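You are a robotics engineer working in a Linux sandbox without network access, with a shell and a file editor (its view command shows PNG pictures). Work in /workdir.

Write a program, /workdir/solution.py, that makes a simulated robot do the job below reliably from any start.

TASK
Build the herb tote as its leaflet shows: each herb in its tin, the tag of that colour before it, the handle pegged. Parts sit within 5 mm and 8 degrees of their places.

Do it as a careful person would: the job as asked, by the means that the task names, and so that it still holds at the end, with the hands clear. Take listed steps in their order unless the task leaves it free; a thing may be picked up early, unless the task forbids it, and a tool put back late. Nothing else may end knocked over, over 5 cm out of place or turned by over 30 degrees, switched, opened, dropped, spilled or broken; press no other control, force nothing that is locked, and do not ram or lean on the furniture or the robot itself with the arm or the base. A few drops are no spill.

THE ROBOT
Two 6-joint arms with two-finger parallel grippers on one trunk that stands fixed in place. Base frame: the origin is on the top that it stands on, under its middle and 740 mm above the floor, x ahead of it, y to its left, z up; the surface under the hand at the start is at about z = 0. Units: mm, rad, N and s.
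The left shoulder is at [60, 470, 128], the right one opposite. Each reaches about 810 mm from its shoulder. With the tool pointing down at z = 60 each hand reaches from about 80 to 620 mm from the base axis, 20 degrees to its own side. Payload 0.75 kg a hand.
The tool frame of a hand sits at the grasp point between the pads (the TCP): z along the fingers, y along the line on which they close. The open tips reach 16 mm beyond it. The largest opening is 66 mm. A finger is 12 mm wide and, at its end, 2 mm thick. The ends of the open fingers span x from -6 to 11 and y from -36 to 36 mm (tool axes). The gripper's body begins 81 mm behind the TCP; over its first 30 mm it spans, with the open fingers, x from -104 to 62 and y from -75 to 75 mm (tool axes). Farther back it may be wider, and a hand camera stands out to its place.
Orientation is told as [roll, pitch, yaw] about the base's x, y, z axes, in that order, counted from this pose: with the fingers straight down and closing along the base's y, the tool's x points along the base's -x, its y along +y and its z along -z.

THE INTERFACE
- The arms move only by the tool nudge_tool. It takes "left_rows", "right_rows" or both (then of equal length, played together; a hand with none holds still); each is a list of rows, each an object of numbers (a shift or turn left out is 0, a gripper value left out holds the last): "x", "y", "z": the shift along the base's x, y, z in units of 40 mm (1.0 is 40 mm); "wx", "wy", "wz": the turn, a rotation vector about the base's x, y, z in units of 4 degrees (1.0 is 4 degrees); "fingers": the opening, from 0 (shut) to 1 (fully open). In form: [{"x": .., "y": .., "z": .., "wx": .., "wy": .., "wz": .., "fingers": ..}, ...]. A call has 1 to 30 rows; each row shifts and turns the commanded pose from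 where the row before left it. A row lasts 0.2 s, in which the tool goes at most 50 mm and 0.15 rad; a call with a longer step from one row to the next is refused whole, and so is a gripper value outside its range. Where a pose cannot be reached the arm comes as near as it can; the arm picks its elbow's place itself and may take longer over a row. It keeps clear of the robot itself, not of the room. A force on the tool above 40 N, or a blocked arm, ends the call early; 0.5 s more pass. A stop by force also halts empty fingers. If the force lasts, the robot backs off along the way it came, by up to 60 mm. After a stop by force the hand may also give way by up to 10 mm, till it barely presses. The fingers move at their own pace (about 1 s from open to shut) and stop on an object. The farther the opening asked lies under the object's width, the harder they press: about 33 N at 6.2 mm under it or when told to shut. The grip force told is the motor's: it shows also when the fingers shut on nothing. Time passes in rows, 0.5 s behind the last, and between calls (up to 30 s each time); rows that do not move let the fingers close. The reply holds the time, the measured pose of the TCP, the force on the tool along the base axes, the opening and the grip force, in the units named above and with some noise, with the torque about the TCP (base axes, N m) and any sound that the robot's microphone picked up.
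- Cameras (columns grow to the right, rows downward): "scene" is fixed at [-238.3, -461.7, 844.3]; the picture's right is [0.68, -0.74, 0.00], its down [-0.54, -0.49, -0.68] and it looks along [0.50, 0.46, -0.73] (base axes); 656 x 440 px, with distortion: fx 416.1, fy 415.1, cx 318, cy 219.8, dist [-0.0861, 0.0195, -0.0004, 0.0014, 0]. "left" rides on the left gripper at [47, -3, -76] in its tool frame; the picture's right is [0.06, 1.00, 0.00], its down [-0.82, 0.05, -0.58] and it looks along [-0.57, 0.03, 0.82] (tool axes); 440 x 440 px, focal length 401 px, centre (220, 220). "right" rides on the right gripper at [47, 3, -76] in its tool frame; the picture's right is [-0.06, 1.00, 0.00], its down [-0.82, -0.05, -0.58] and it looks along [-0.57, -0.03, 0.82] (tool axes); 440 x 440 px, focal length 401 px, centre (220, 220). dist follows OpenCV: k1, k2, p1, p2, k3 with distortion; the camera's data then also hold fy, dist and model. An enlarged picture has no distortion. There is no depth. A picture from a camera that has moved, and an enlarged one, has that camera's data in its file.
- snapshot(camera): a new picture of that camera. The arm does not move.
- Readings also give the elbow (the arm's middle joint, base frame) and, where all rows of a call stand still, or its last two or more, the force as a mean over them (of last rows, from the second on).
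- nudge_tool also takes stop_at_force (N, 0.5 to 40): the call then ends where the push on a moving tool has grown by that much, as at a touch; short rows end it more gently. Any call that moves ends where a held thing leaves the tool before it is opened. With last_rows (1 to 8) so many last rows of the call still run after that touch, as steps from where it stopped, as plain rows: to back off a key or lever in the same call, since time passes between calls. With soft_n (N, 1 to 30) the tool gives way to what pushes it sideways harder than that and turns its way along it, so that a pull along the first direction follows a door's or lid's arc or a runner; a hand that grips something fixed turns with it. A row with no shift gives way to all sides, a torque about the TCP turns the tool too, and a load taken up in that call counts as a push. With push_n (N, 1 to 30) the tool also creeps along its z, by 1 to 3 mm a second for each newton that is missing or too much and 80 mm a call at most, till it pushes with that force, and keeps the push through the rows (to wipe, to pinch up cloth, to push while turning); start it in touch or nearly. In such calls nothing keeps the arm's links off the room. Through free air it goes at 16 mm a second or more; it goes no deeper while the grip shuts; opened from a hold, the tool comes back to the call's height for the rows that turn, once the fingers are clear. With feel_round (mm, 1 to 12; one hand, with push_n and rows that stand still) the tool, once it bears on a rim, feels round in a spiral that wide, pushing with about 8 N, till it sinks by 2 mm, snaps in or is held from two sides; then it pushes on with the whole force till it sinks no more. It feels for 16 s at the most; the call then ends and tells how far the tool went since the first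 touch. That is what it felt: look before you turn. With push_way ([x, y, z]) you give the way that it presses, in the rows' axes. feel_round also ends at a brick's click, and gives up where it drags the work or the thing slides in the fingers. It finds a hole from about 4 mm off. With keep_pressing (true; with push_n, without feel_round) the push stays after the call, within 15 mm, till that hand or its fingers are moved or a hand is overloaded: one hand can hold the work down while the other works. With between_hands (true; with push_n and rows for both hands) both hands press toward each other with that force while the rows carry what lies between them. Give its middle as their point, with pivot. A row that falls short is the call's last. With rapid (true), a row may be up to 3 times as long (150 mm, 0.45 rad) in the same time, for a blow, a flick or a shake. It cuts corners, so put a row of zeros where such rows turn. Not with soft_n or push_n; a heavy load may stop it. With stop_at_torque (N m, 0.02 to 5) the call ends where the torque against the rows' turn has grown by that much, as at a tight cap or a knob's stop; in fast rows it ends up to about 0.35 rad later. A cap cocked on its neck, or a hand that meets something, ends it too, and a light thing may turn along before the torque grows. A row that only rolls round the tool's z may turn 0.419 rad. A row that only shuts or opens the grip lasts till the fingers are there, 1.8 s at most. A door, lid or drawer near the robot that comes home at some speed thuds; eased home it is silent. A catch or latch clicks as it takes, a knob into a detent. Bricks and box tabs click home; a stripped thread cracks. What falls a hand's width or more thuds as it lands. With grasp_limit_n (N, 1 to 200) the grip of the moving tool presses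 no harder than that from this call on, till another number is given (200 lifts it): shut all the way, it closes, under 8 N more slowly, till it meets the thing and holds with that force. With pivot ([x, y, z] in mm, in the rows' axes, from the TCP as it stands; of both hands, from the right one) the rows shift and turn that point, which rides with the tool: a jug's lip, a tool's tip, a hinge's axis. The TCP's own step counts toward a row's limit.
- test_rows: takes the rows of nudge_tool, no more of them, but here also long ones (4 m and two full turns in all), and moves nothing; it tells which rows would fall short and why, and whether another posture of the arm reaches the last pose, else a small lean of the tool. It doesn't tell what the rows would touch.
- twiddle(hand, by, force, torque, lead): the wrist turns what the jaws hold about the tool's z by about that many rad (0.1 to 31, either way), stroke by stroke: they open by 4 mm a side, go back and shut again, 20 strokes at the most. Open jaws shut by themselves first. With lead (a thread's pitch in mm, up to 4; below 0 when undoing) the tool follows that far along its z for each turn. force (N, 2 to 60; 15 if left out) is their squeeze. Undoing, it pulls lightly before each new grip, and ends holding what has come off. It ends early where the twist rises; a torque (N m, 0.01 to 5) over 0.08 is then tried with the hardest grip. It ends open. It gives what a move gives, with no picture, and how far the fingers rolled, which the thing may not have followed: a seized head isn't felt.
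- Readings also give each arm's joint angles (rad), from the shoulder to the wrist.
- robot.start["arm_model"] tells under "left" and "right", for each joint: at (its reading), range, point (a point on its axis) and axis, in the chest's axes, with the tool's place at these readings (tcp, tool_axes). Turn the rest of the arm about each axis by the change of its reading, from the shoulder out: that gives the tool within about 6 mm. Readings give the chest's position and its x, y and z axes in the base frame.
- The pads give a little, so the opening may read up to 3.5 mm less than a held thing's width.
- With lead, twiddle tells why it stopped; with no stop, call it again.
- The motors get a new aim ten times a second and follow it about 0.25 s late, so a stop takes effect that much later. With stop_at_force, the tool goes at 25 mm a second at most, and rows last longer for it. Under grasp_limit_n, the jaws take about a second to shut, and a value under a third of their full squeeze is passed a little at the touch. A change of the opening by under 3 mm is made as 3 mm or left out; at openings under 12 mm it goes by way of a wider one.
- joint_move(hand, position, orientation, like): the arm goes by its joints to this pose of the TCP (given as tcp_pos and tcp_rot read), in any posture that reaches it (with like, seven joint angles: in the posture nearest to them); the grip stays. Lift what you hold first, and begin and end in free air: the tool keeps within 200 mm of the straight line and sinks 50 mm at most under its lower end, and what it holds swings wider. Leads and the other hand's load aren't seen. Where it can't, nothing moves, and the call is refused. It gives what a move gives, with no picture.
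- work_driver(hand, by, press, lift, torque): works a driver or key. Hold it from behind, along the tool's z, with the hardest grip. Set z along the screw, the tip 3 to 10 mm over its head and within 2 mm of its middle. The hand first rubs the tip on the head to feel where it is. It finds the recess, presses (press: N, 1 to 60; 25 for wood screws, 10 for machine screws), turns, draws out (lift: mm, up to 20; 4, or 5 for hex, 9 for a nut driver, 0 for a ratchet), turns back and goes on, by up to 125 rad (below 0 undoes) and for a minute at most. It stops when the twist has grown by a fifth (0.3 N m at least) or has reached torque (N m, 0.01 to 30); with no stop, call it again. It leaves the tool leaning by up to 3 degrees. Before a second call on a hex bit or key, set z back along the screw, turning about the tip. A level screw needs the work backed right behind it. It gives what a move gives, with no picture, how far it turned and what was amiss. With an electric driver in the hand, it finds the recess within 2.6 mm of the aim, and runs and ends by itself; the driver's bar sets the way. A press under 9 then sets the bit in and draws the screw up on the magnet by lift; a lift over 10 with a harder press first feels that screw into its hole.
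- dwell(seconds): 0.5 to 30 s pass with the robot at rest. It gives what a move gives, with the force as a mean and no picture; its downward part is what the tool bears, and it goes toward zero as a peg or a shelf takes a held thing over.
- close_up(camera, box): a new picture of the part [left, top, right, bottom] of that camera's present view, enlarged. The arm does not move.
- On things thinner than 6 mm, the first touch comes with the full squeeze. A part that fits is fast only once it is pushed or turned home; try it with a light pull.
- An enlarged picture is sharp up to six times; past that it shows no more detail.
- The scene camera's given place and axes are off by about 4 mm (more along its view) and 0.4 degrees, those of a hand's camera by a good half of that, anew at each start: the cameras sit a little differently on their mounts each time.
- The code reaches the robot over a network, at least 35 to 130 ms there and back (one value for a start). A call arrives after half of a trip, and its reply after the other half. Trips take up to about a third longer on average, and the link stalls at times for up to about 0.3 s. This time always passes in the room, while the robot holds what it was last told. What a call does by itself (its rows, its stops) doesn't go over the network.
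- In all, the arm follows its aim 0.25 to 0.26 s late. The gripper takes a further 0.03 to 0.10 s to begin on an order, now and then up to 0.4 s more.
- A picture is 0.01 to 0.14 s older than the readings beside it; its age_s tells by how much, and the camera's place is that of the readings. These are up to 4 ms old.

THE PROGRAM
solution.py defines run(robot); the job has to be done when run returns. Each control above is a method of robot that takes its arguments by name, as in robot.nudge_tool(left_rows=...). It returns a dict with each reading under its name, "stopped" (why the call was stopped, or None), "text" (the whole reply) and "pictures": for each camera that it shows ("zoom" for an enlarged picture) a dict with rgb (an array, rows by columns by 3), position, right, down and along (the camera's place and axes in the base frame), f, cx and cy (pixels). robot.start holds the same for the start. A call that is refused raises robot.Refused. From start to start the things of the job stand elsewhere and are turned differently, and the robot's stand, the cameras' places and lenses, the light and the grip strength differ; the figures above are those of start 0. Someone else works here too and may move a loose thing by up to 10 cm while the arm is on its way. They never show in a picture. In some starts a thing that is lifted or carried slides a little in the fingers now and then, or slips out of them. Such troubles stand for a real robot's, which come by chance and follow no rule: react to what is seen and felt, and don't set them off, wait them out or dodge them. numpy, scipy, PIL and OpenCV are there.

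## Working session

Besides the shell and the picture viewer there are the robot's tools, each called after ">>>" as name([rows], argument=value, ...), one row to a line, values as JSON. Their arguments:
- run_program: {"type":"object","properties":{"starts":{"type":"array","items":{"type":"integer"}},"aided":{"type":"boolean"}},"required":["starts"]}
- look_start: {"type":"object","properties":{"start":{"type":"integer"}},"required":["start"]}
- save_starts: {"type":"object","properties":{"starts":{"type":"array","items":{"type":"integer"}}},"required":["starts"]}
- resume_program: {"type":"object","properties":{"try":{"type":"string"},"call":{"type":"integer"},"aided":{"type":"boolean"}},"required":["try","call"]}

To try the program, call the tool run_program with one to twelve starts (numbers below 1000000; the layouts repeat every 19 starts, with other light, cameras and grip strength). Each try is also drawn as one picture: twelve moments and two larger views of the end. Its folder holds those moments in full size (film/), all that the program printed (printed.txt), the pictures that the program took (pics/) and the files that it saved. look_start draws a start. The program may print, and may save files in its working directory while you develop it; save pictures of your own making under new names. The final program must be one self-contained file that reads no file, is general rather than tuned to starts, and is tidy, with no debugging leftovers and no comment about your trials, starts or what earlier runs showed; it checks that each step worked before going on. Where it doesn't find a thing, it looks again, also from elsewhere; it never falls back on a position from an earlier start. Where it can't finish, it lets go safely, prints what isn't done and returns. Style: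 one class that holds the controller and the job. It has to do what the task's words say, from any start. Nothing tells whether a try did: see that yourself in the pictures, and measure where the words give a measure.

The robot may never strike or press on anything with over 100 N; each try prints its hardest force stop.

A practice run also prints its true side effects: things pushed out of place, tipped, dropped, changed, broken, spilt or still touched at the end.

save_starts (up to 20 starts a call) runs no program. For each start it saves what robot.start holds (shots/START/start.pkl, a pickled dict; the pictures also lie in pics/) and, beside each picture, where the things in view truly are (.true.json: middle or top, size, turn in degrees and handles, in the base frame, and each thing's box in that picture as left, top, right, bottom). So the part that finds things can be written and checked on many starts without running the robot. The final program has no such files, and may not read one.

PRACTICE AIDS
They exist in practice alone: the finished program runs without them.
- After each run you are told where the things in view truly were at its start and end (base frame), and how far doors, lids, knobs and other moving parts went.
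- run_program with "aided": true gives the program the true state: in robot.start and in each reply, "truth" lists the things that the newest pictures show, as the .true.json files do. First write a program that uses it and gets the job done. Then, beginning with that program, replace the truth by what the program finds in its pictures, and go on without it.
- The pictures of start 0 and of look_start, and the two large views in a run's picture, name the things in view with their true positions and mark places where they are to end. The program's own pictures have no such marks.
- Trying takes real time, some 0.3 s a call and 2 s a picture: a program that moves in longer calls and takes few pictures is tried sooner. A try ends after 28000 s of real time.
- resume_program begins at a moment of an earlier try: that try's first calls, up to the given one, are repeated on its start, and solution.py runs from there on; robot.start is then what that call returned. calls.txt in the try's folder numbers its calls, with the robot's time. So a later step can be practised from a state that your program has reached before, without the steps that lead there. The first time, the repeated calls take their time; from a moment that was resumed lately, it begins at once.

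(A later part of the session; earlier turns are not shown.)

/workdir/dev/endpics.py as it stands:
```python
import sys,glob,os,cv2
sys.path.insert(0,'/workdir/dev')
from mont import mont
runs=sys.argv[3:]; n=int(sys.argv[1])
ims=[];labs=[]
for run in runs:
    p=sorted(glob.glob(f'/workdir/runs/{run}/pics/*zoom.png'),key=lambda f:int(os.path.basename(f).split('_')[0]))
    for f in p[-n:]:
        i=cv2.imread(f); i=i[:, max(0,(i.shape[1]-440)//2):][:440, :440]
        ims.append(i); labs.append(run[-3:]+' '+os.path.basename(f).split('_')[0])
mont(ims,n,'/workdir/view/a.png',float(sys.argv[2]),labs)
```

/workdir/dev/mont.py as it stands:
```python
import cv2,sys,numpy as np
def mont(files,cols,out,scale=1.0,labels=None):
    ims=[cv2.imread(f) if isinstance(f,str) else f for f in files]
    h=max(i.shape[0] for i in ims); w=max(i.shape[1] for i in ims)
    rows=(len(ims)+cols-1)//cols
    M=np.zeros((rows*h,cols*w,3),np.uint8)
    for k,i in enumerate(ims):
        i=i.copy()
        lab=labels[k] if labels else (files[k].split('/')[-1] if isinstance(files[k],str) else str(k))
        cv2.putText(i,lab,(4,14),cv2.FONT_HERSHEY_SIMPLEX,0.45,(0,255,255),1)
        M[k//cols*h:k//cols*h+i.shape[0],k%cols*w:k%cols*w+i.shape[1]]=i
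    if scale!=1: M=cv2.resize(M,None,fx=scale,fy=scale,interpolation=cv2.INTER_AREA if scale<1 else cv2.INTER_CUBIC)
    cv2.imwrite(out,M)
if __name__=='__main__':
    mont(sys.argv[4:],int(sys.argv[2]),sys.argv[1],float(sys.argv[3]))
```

View /workdir/view/e1.png

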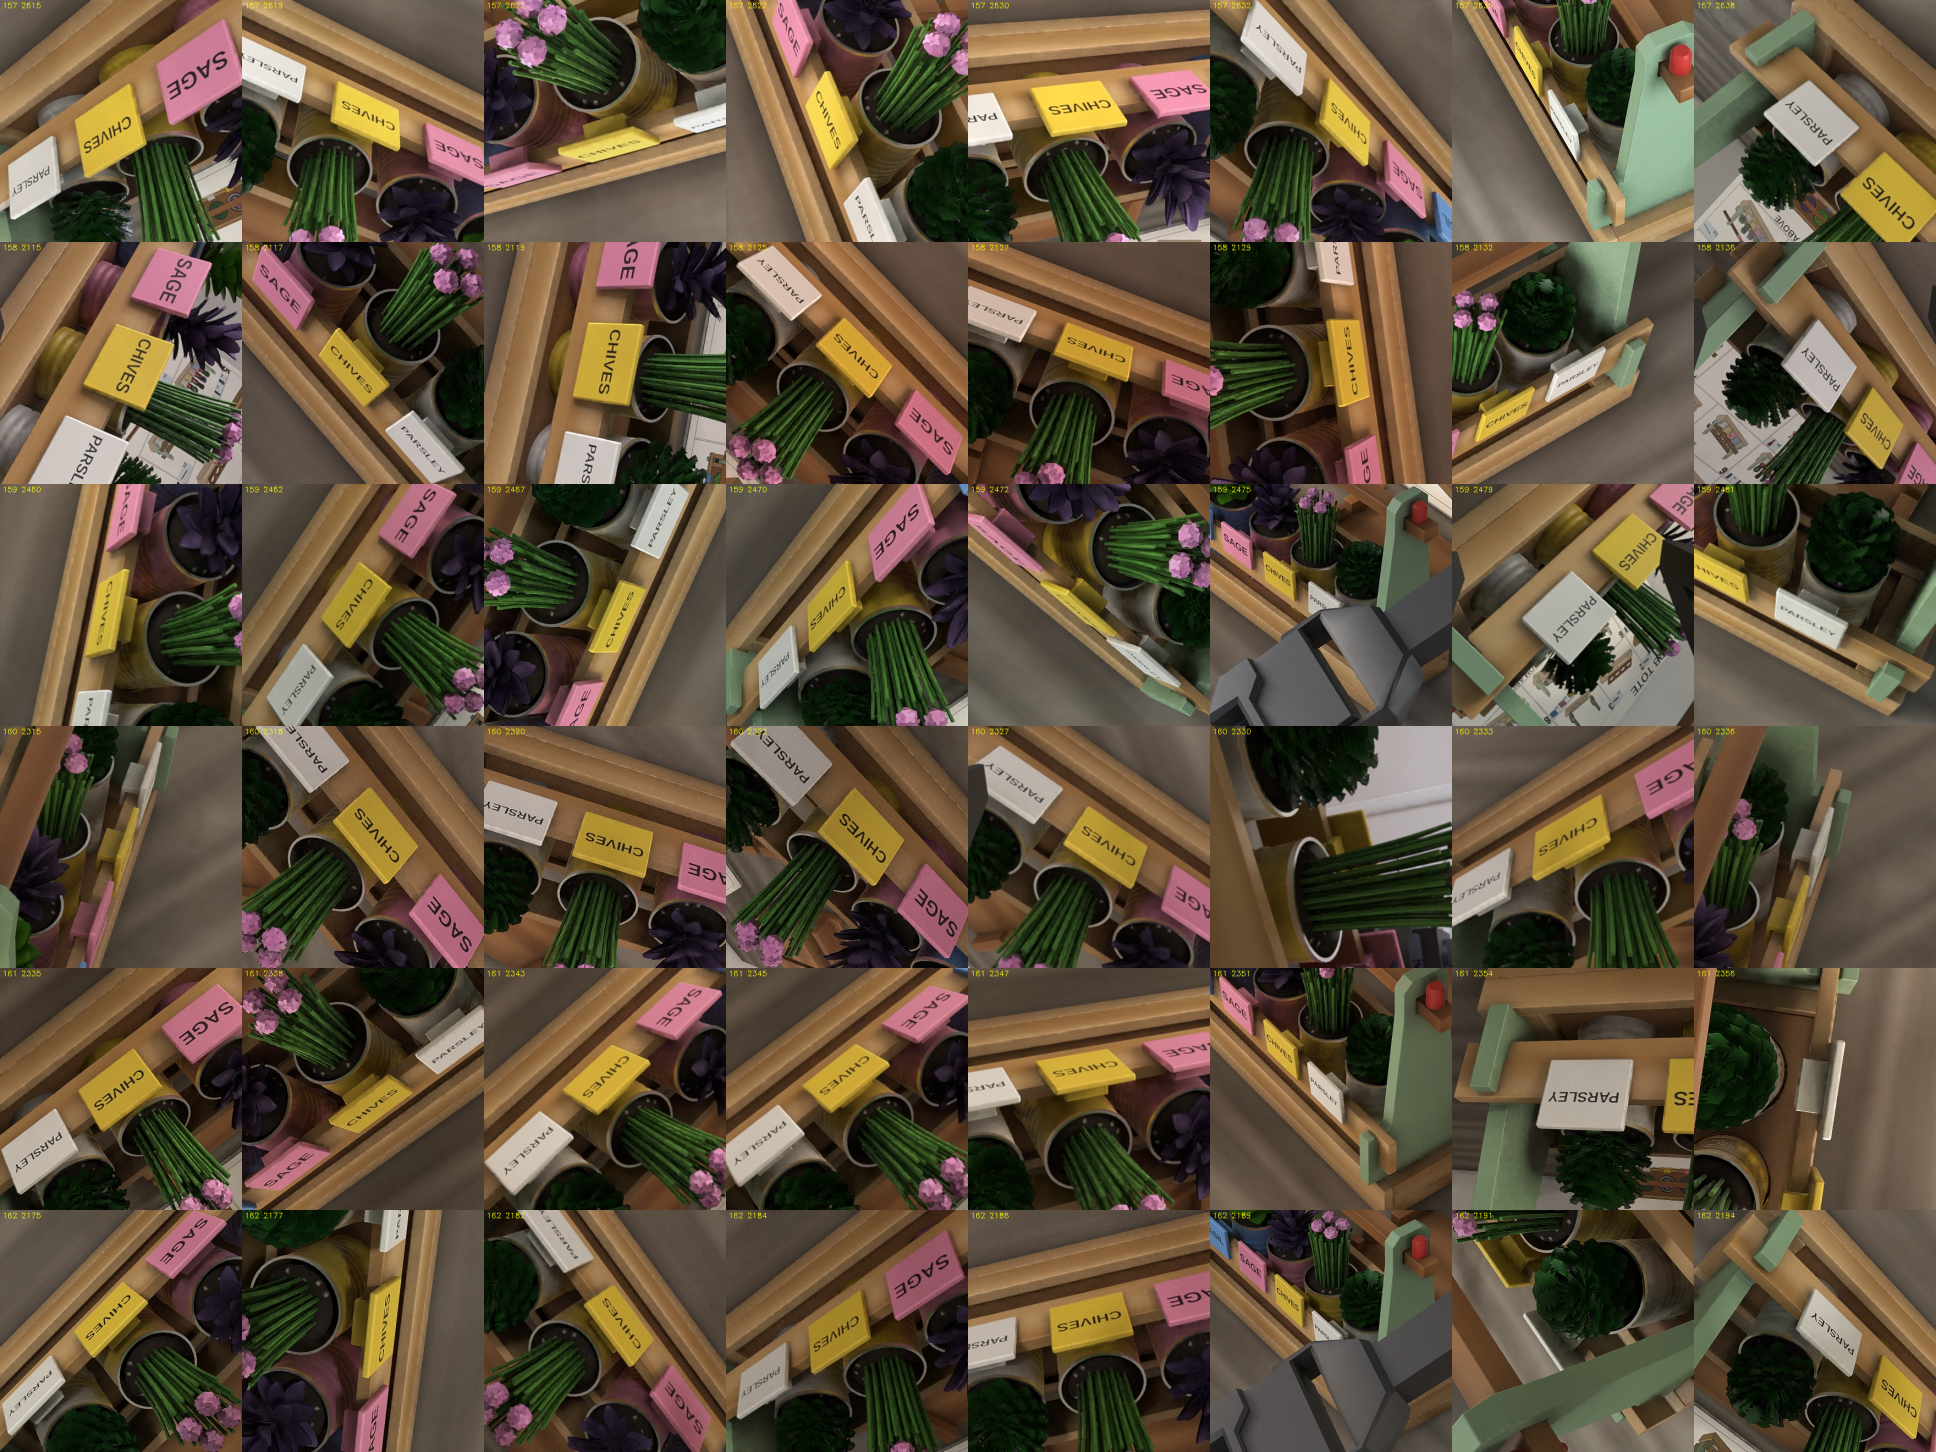

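View /workdir/view/e2.png

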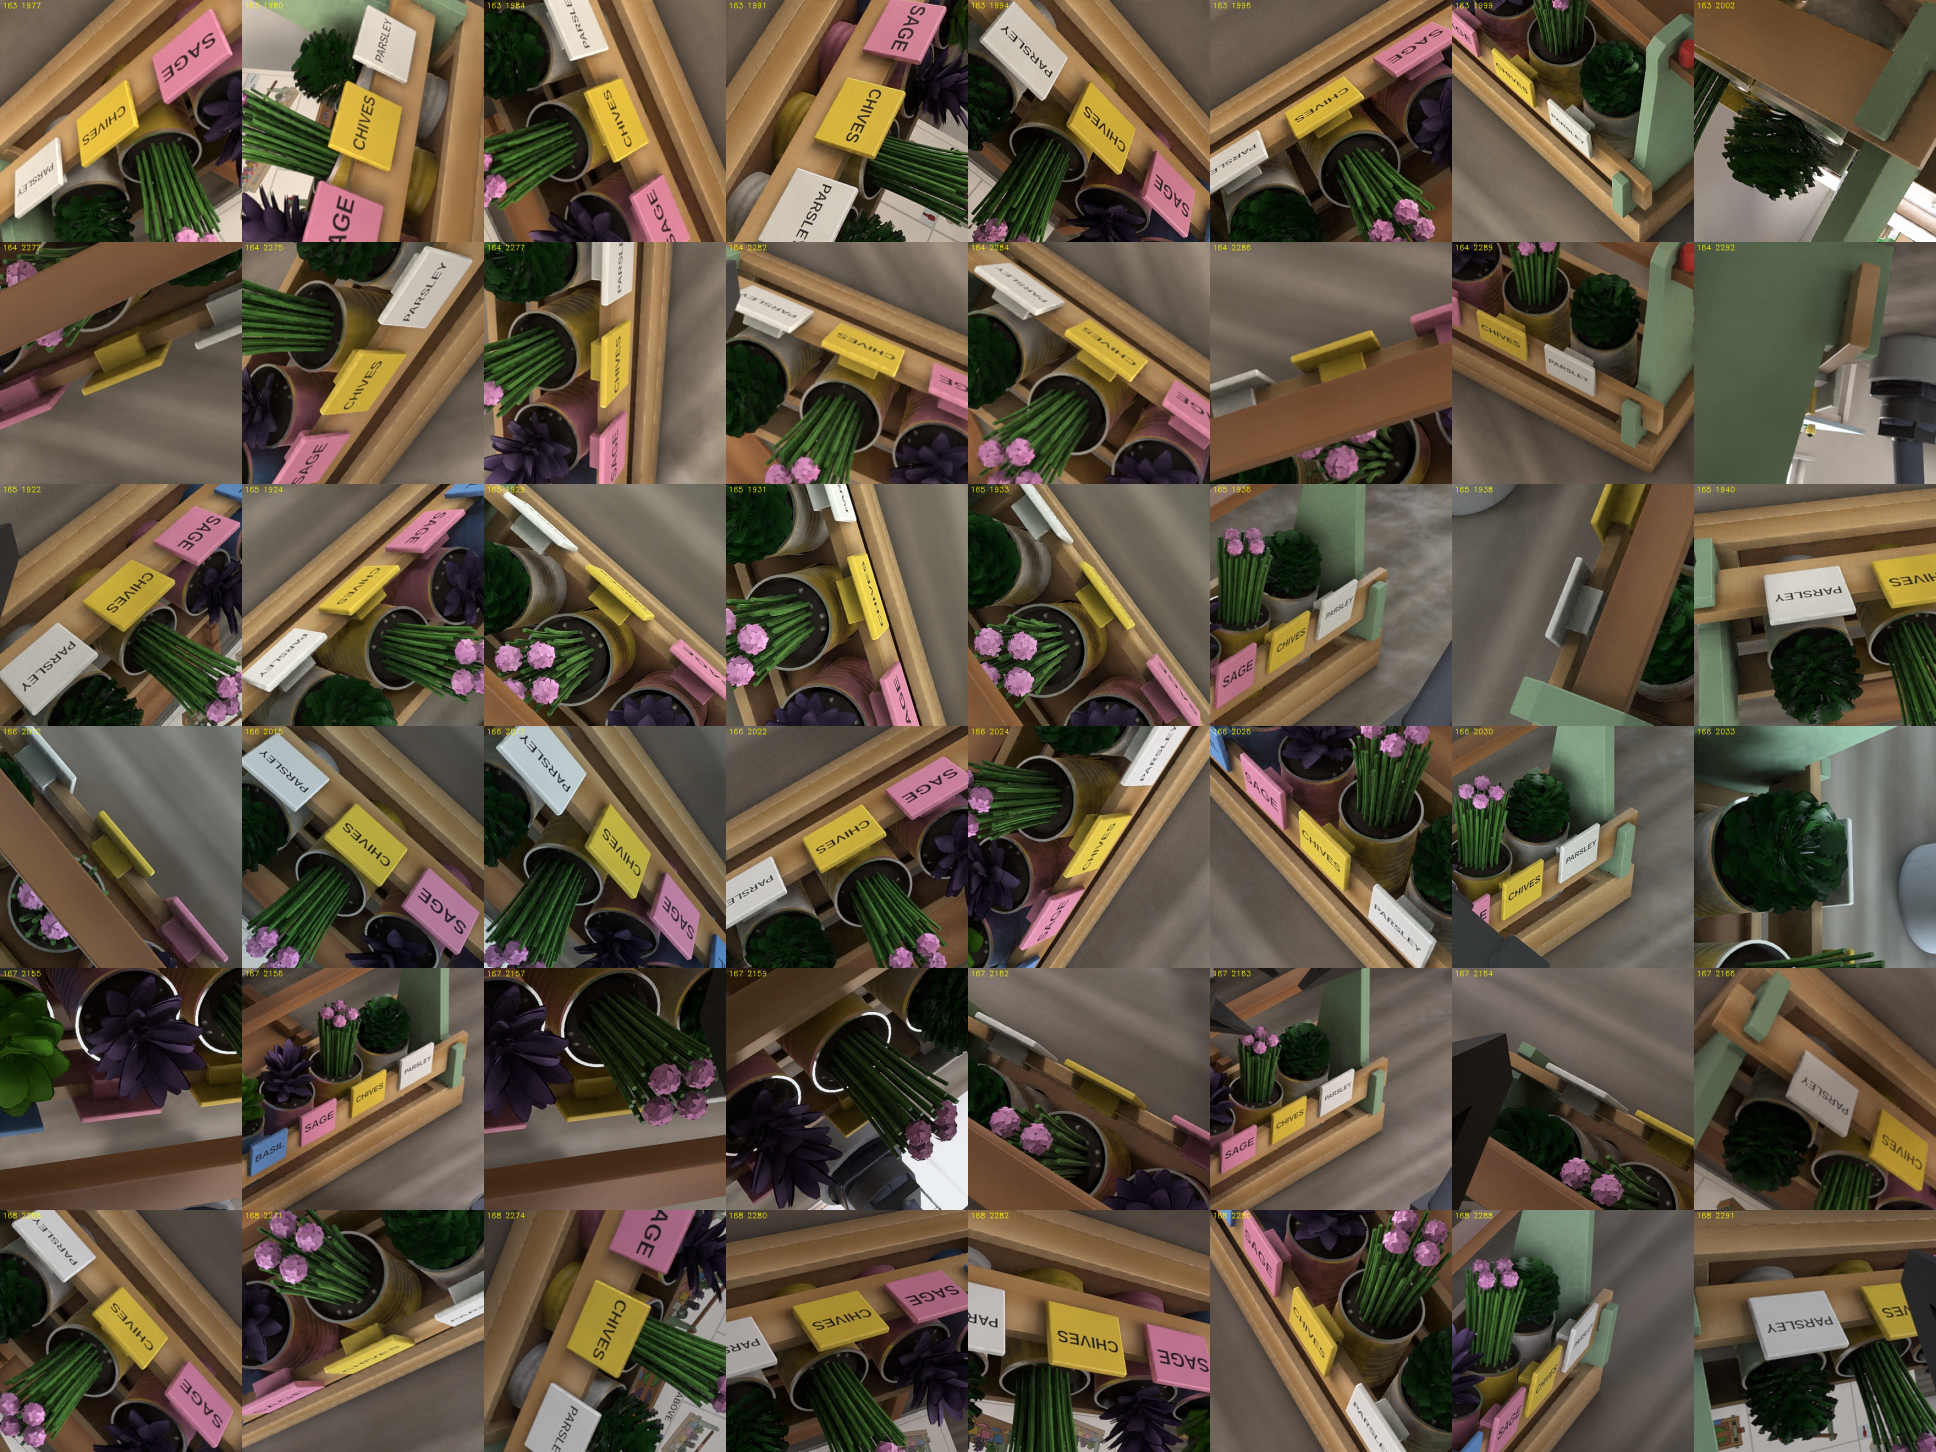

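```bash
cd /workdir; grep -n "SLOT_X\b.*=\|^TIN_X\|PEG_X.*=\|SLAT_Y.*=" solution.py | head -5; cat > dev/chk039.py <<'EOF'
import numpy as np
D={
157:((298,104,-92),"holder 298 105;board 305 256;slat 341 102;ptag 257 139;board 292 -47;slat 257 107;y 294 72;b 302 200;b 302 201;handle 300 106;btag 260 203;peg 293 -61;p 296 137;peg 307 272;y 295 72"),
158:((292,7,-90),"holder 291 6;board 292 159;slat 334 6;ptag 249 38;board 291 -144;slat 250 7;y 289 -27;b 291 103;b 290 102;handle 293 5;btag 249 103;peg 294 172;p 289 38;peg 293 -162;y 290 -26"),
159:((309,4,-87),"holder 308 3;board 317 -148;slat 352 5;ptag 265 34;board 302 155;slat 267 2;y 309 -29;b 302 99;b 303 100;handle 310 3;btag 263 97;p 309 34;peg 318 -164;y 310 -28;p 308 35"),
160:((195,14,-58),"holder 195 15;board 275 -114;slat 159 -8;ptag 142 18;board 115 143;slat 231 37;y 210 -13;b 145 95;b 144 95;handle 194 13;btag 108 73;peg 282 -129;p 178 40;peg 106 155;y 211 -12"),
161:((262,178,-90),"holder 261 179;board 261 27;slat 304 178;ptag 218 211;board 263 329;slat 219 179;y 261 147;b 261 273;b 261 274;handle 261 177;btag 219 275;p 262 211;peg 260 10;y 262 147;p 261 211"),
162:((284,4,-90),"holder 284 4;board 285 -148;slat 327 5;ptag 242 36;board 284 156;slat 242 4;y 286 -28;b 283 100;b 284 99;handle 285 3;btag 241 99;peg 285 171;p 285 34;peg 286 -164;y 284 -29"),
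163:((294,47,-91),"holder 293 46;board 292 -104;slat 336 47;ptag 251 80;board 296 199;slat 251 49;y 294 15;b 296 141;b 294 141;handle 295 47;btag 251 145;peg 292 -120;p 292 77;y 293 15;p 293 78"),
164:((205,27,-56),"holder 204 27;board 290 -98;slat 240 51;ptag 152 28;board 120 152;slat 170 3;y 223 0;b 150 107;b 151 107;handle 204 28;btag 115 82;peg 109 166;p 184 53;peg 298 -109;y 223 1"),
165:((190,-5,-91),"holder 190 -4;board 193 146;slat 234 -6;ptag 149 27;board 188 -156;slat 149 -4;y 189 -37;b 190 93;b 191 92;handle 191 -5;btag 151 92;peg 189 -172;p 190 28;y 190 -36;p 190 28"),
166:((280,101,-90),"holder 279 102;board 279 253;slat 238 101;ptag 238 130;board 281 -51;slat 323 101;y 281 70;b 279 195;b 279 196;handle 280 101;peg 281 268;p 279 132;peg 280 -66;y 280 71;p 278 133"),
167:((236,50,-90),"holder 237 49;board 236 201;slat 279 49;ptag 194 83;board 236 -102;slat 194 50;y 235 17;b 237 142;handle 236 49;btag 193 146;peg 235 -118;p 236 79;peg 238 216;y 236 17;p 236 79"),
168:((287,183,-90),"holder 286 184;board 286 334;slat 329 183;ptag 243 216;board 287 32;slat 245 183;y 284 150;b 285 280;b 286 280;handle 287 183;btag 244 279;peg 287 350;p 284 216;peg 288 16;y 285 151"),
}
N=dict(holder=[(0,0)],handle=[(0,0)],board=[(151.5,0),(-151.5,0)],slat=[(0,42.2),(0,-42.2)],peg=[(167,0),(-167,0)],b=[(-96,0)],p=[(-32,0)],y=[(32,0)],btag=[(-96,-42.7)],ptag=[(-32,-42.7)])
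for s,((x,y,a),t) in D.items():
    a=np.radians(a); R=np.array([[np.cos(a),np.sin(a)],[-np.sin(a),np.cos(a)]]); e=[]
    for it in t.split(';'):
        n,px,py=it.split(); p=R@(np.array([float(px),float(py)])-(x,y))
        e.append((round(min(np.linalg.norm(p-q) for q in N[n]),1),n))
    print(s,[(float(d),n) for d,n in sorted(e)[::-1][:3]])
EOF
python3 dev/chk039.py; python3 dev/endpics.py 7 0.5 039_start157 039_start159 039_start161 039_start163 039_start165; sed -n 1,3p runs/039_start157/calls.txt; awk '{print NF}' runs/039_start157/calls.txt | sort | uniq -c; cat runs/039_start157/printed.txt
```

```text
315:SLOT_X, SLAT_Y, TIN_X, PEG_X = 151.5, 43.0, (-96.0, -32.0, 32.0, 96.0), 167.5
336:                    [circle(4.4, z, x, 20) for x in (-PEG_X, PEG_X) for z in (-7, 7)], least=11),
157 [(3.4, 'peg'), (3.3, 'p'), (2.9, 'y')]
158 [(3.6, 'y'), (3.2, 'p'), (2.8, 'peg')]
159 [(2.6, 'p'), (2.2, 'b'), (2.0, 'y')]
160 [(2.0, 'y'), (2.0, 'peg'), (1.5, 'y')]
161 [(2.2, 'peg'), (1.6, 'ptag'), (1.4, 'y')]
162 [(2.2, 'peg'), (2.2, 'p'), (2.0, 'y')]
163 [(3.2, 'p'), (2.6, 'b'), (2.4, 'btag')]
164 [(3.2, 'p'), (2.7, 'peg'), (2.5, 'peg')]
165 [(2.6, 'b'), (2.0, 'btag'), (1.9, 'peg')]
166 [(3.1, 'ptag'), (2.2, 'b'), (2.0, 'y')]
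167 [(4.1, 'b'), (3.0, 'p'), (3.0, 'p')]
168 [(3.2, 'y'), (3.2, 'p'), (2.2, 'b')]
1 1.2 s nudge_tool
2 4.2 s nudge_tool
3 8.6 s nudge_tool
   2579 4
Setback with white tin: it sat badly in the fingers.
Setback with peg 1: its head would meet the board.
Setback with peg 1: its head would meet the board.
Setback with handle: it did not come to rest in its place.
Setback with peg 1: its head would meet the board.
Setback with peg 1: its head would meet the board.
Setback with handle: it did not come to rest in its place.
The tote is built.
```

View /workdir/view/a.png

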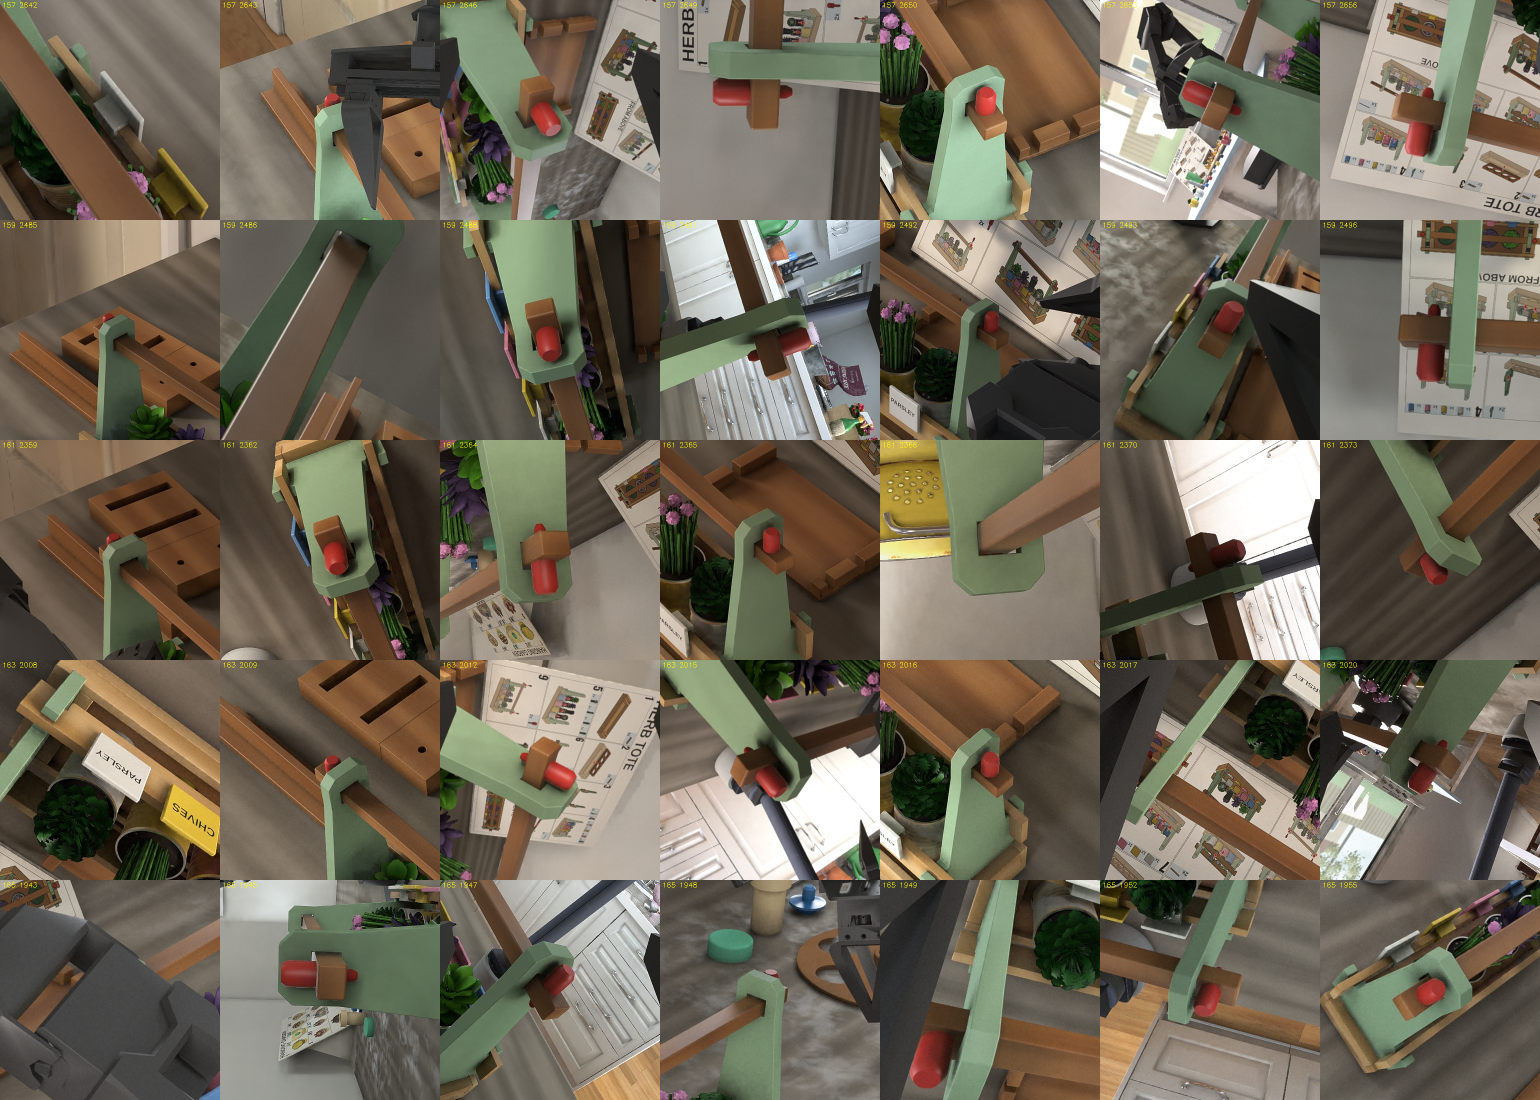

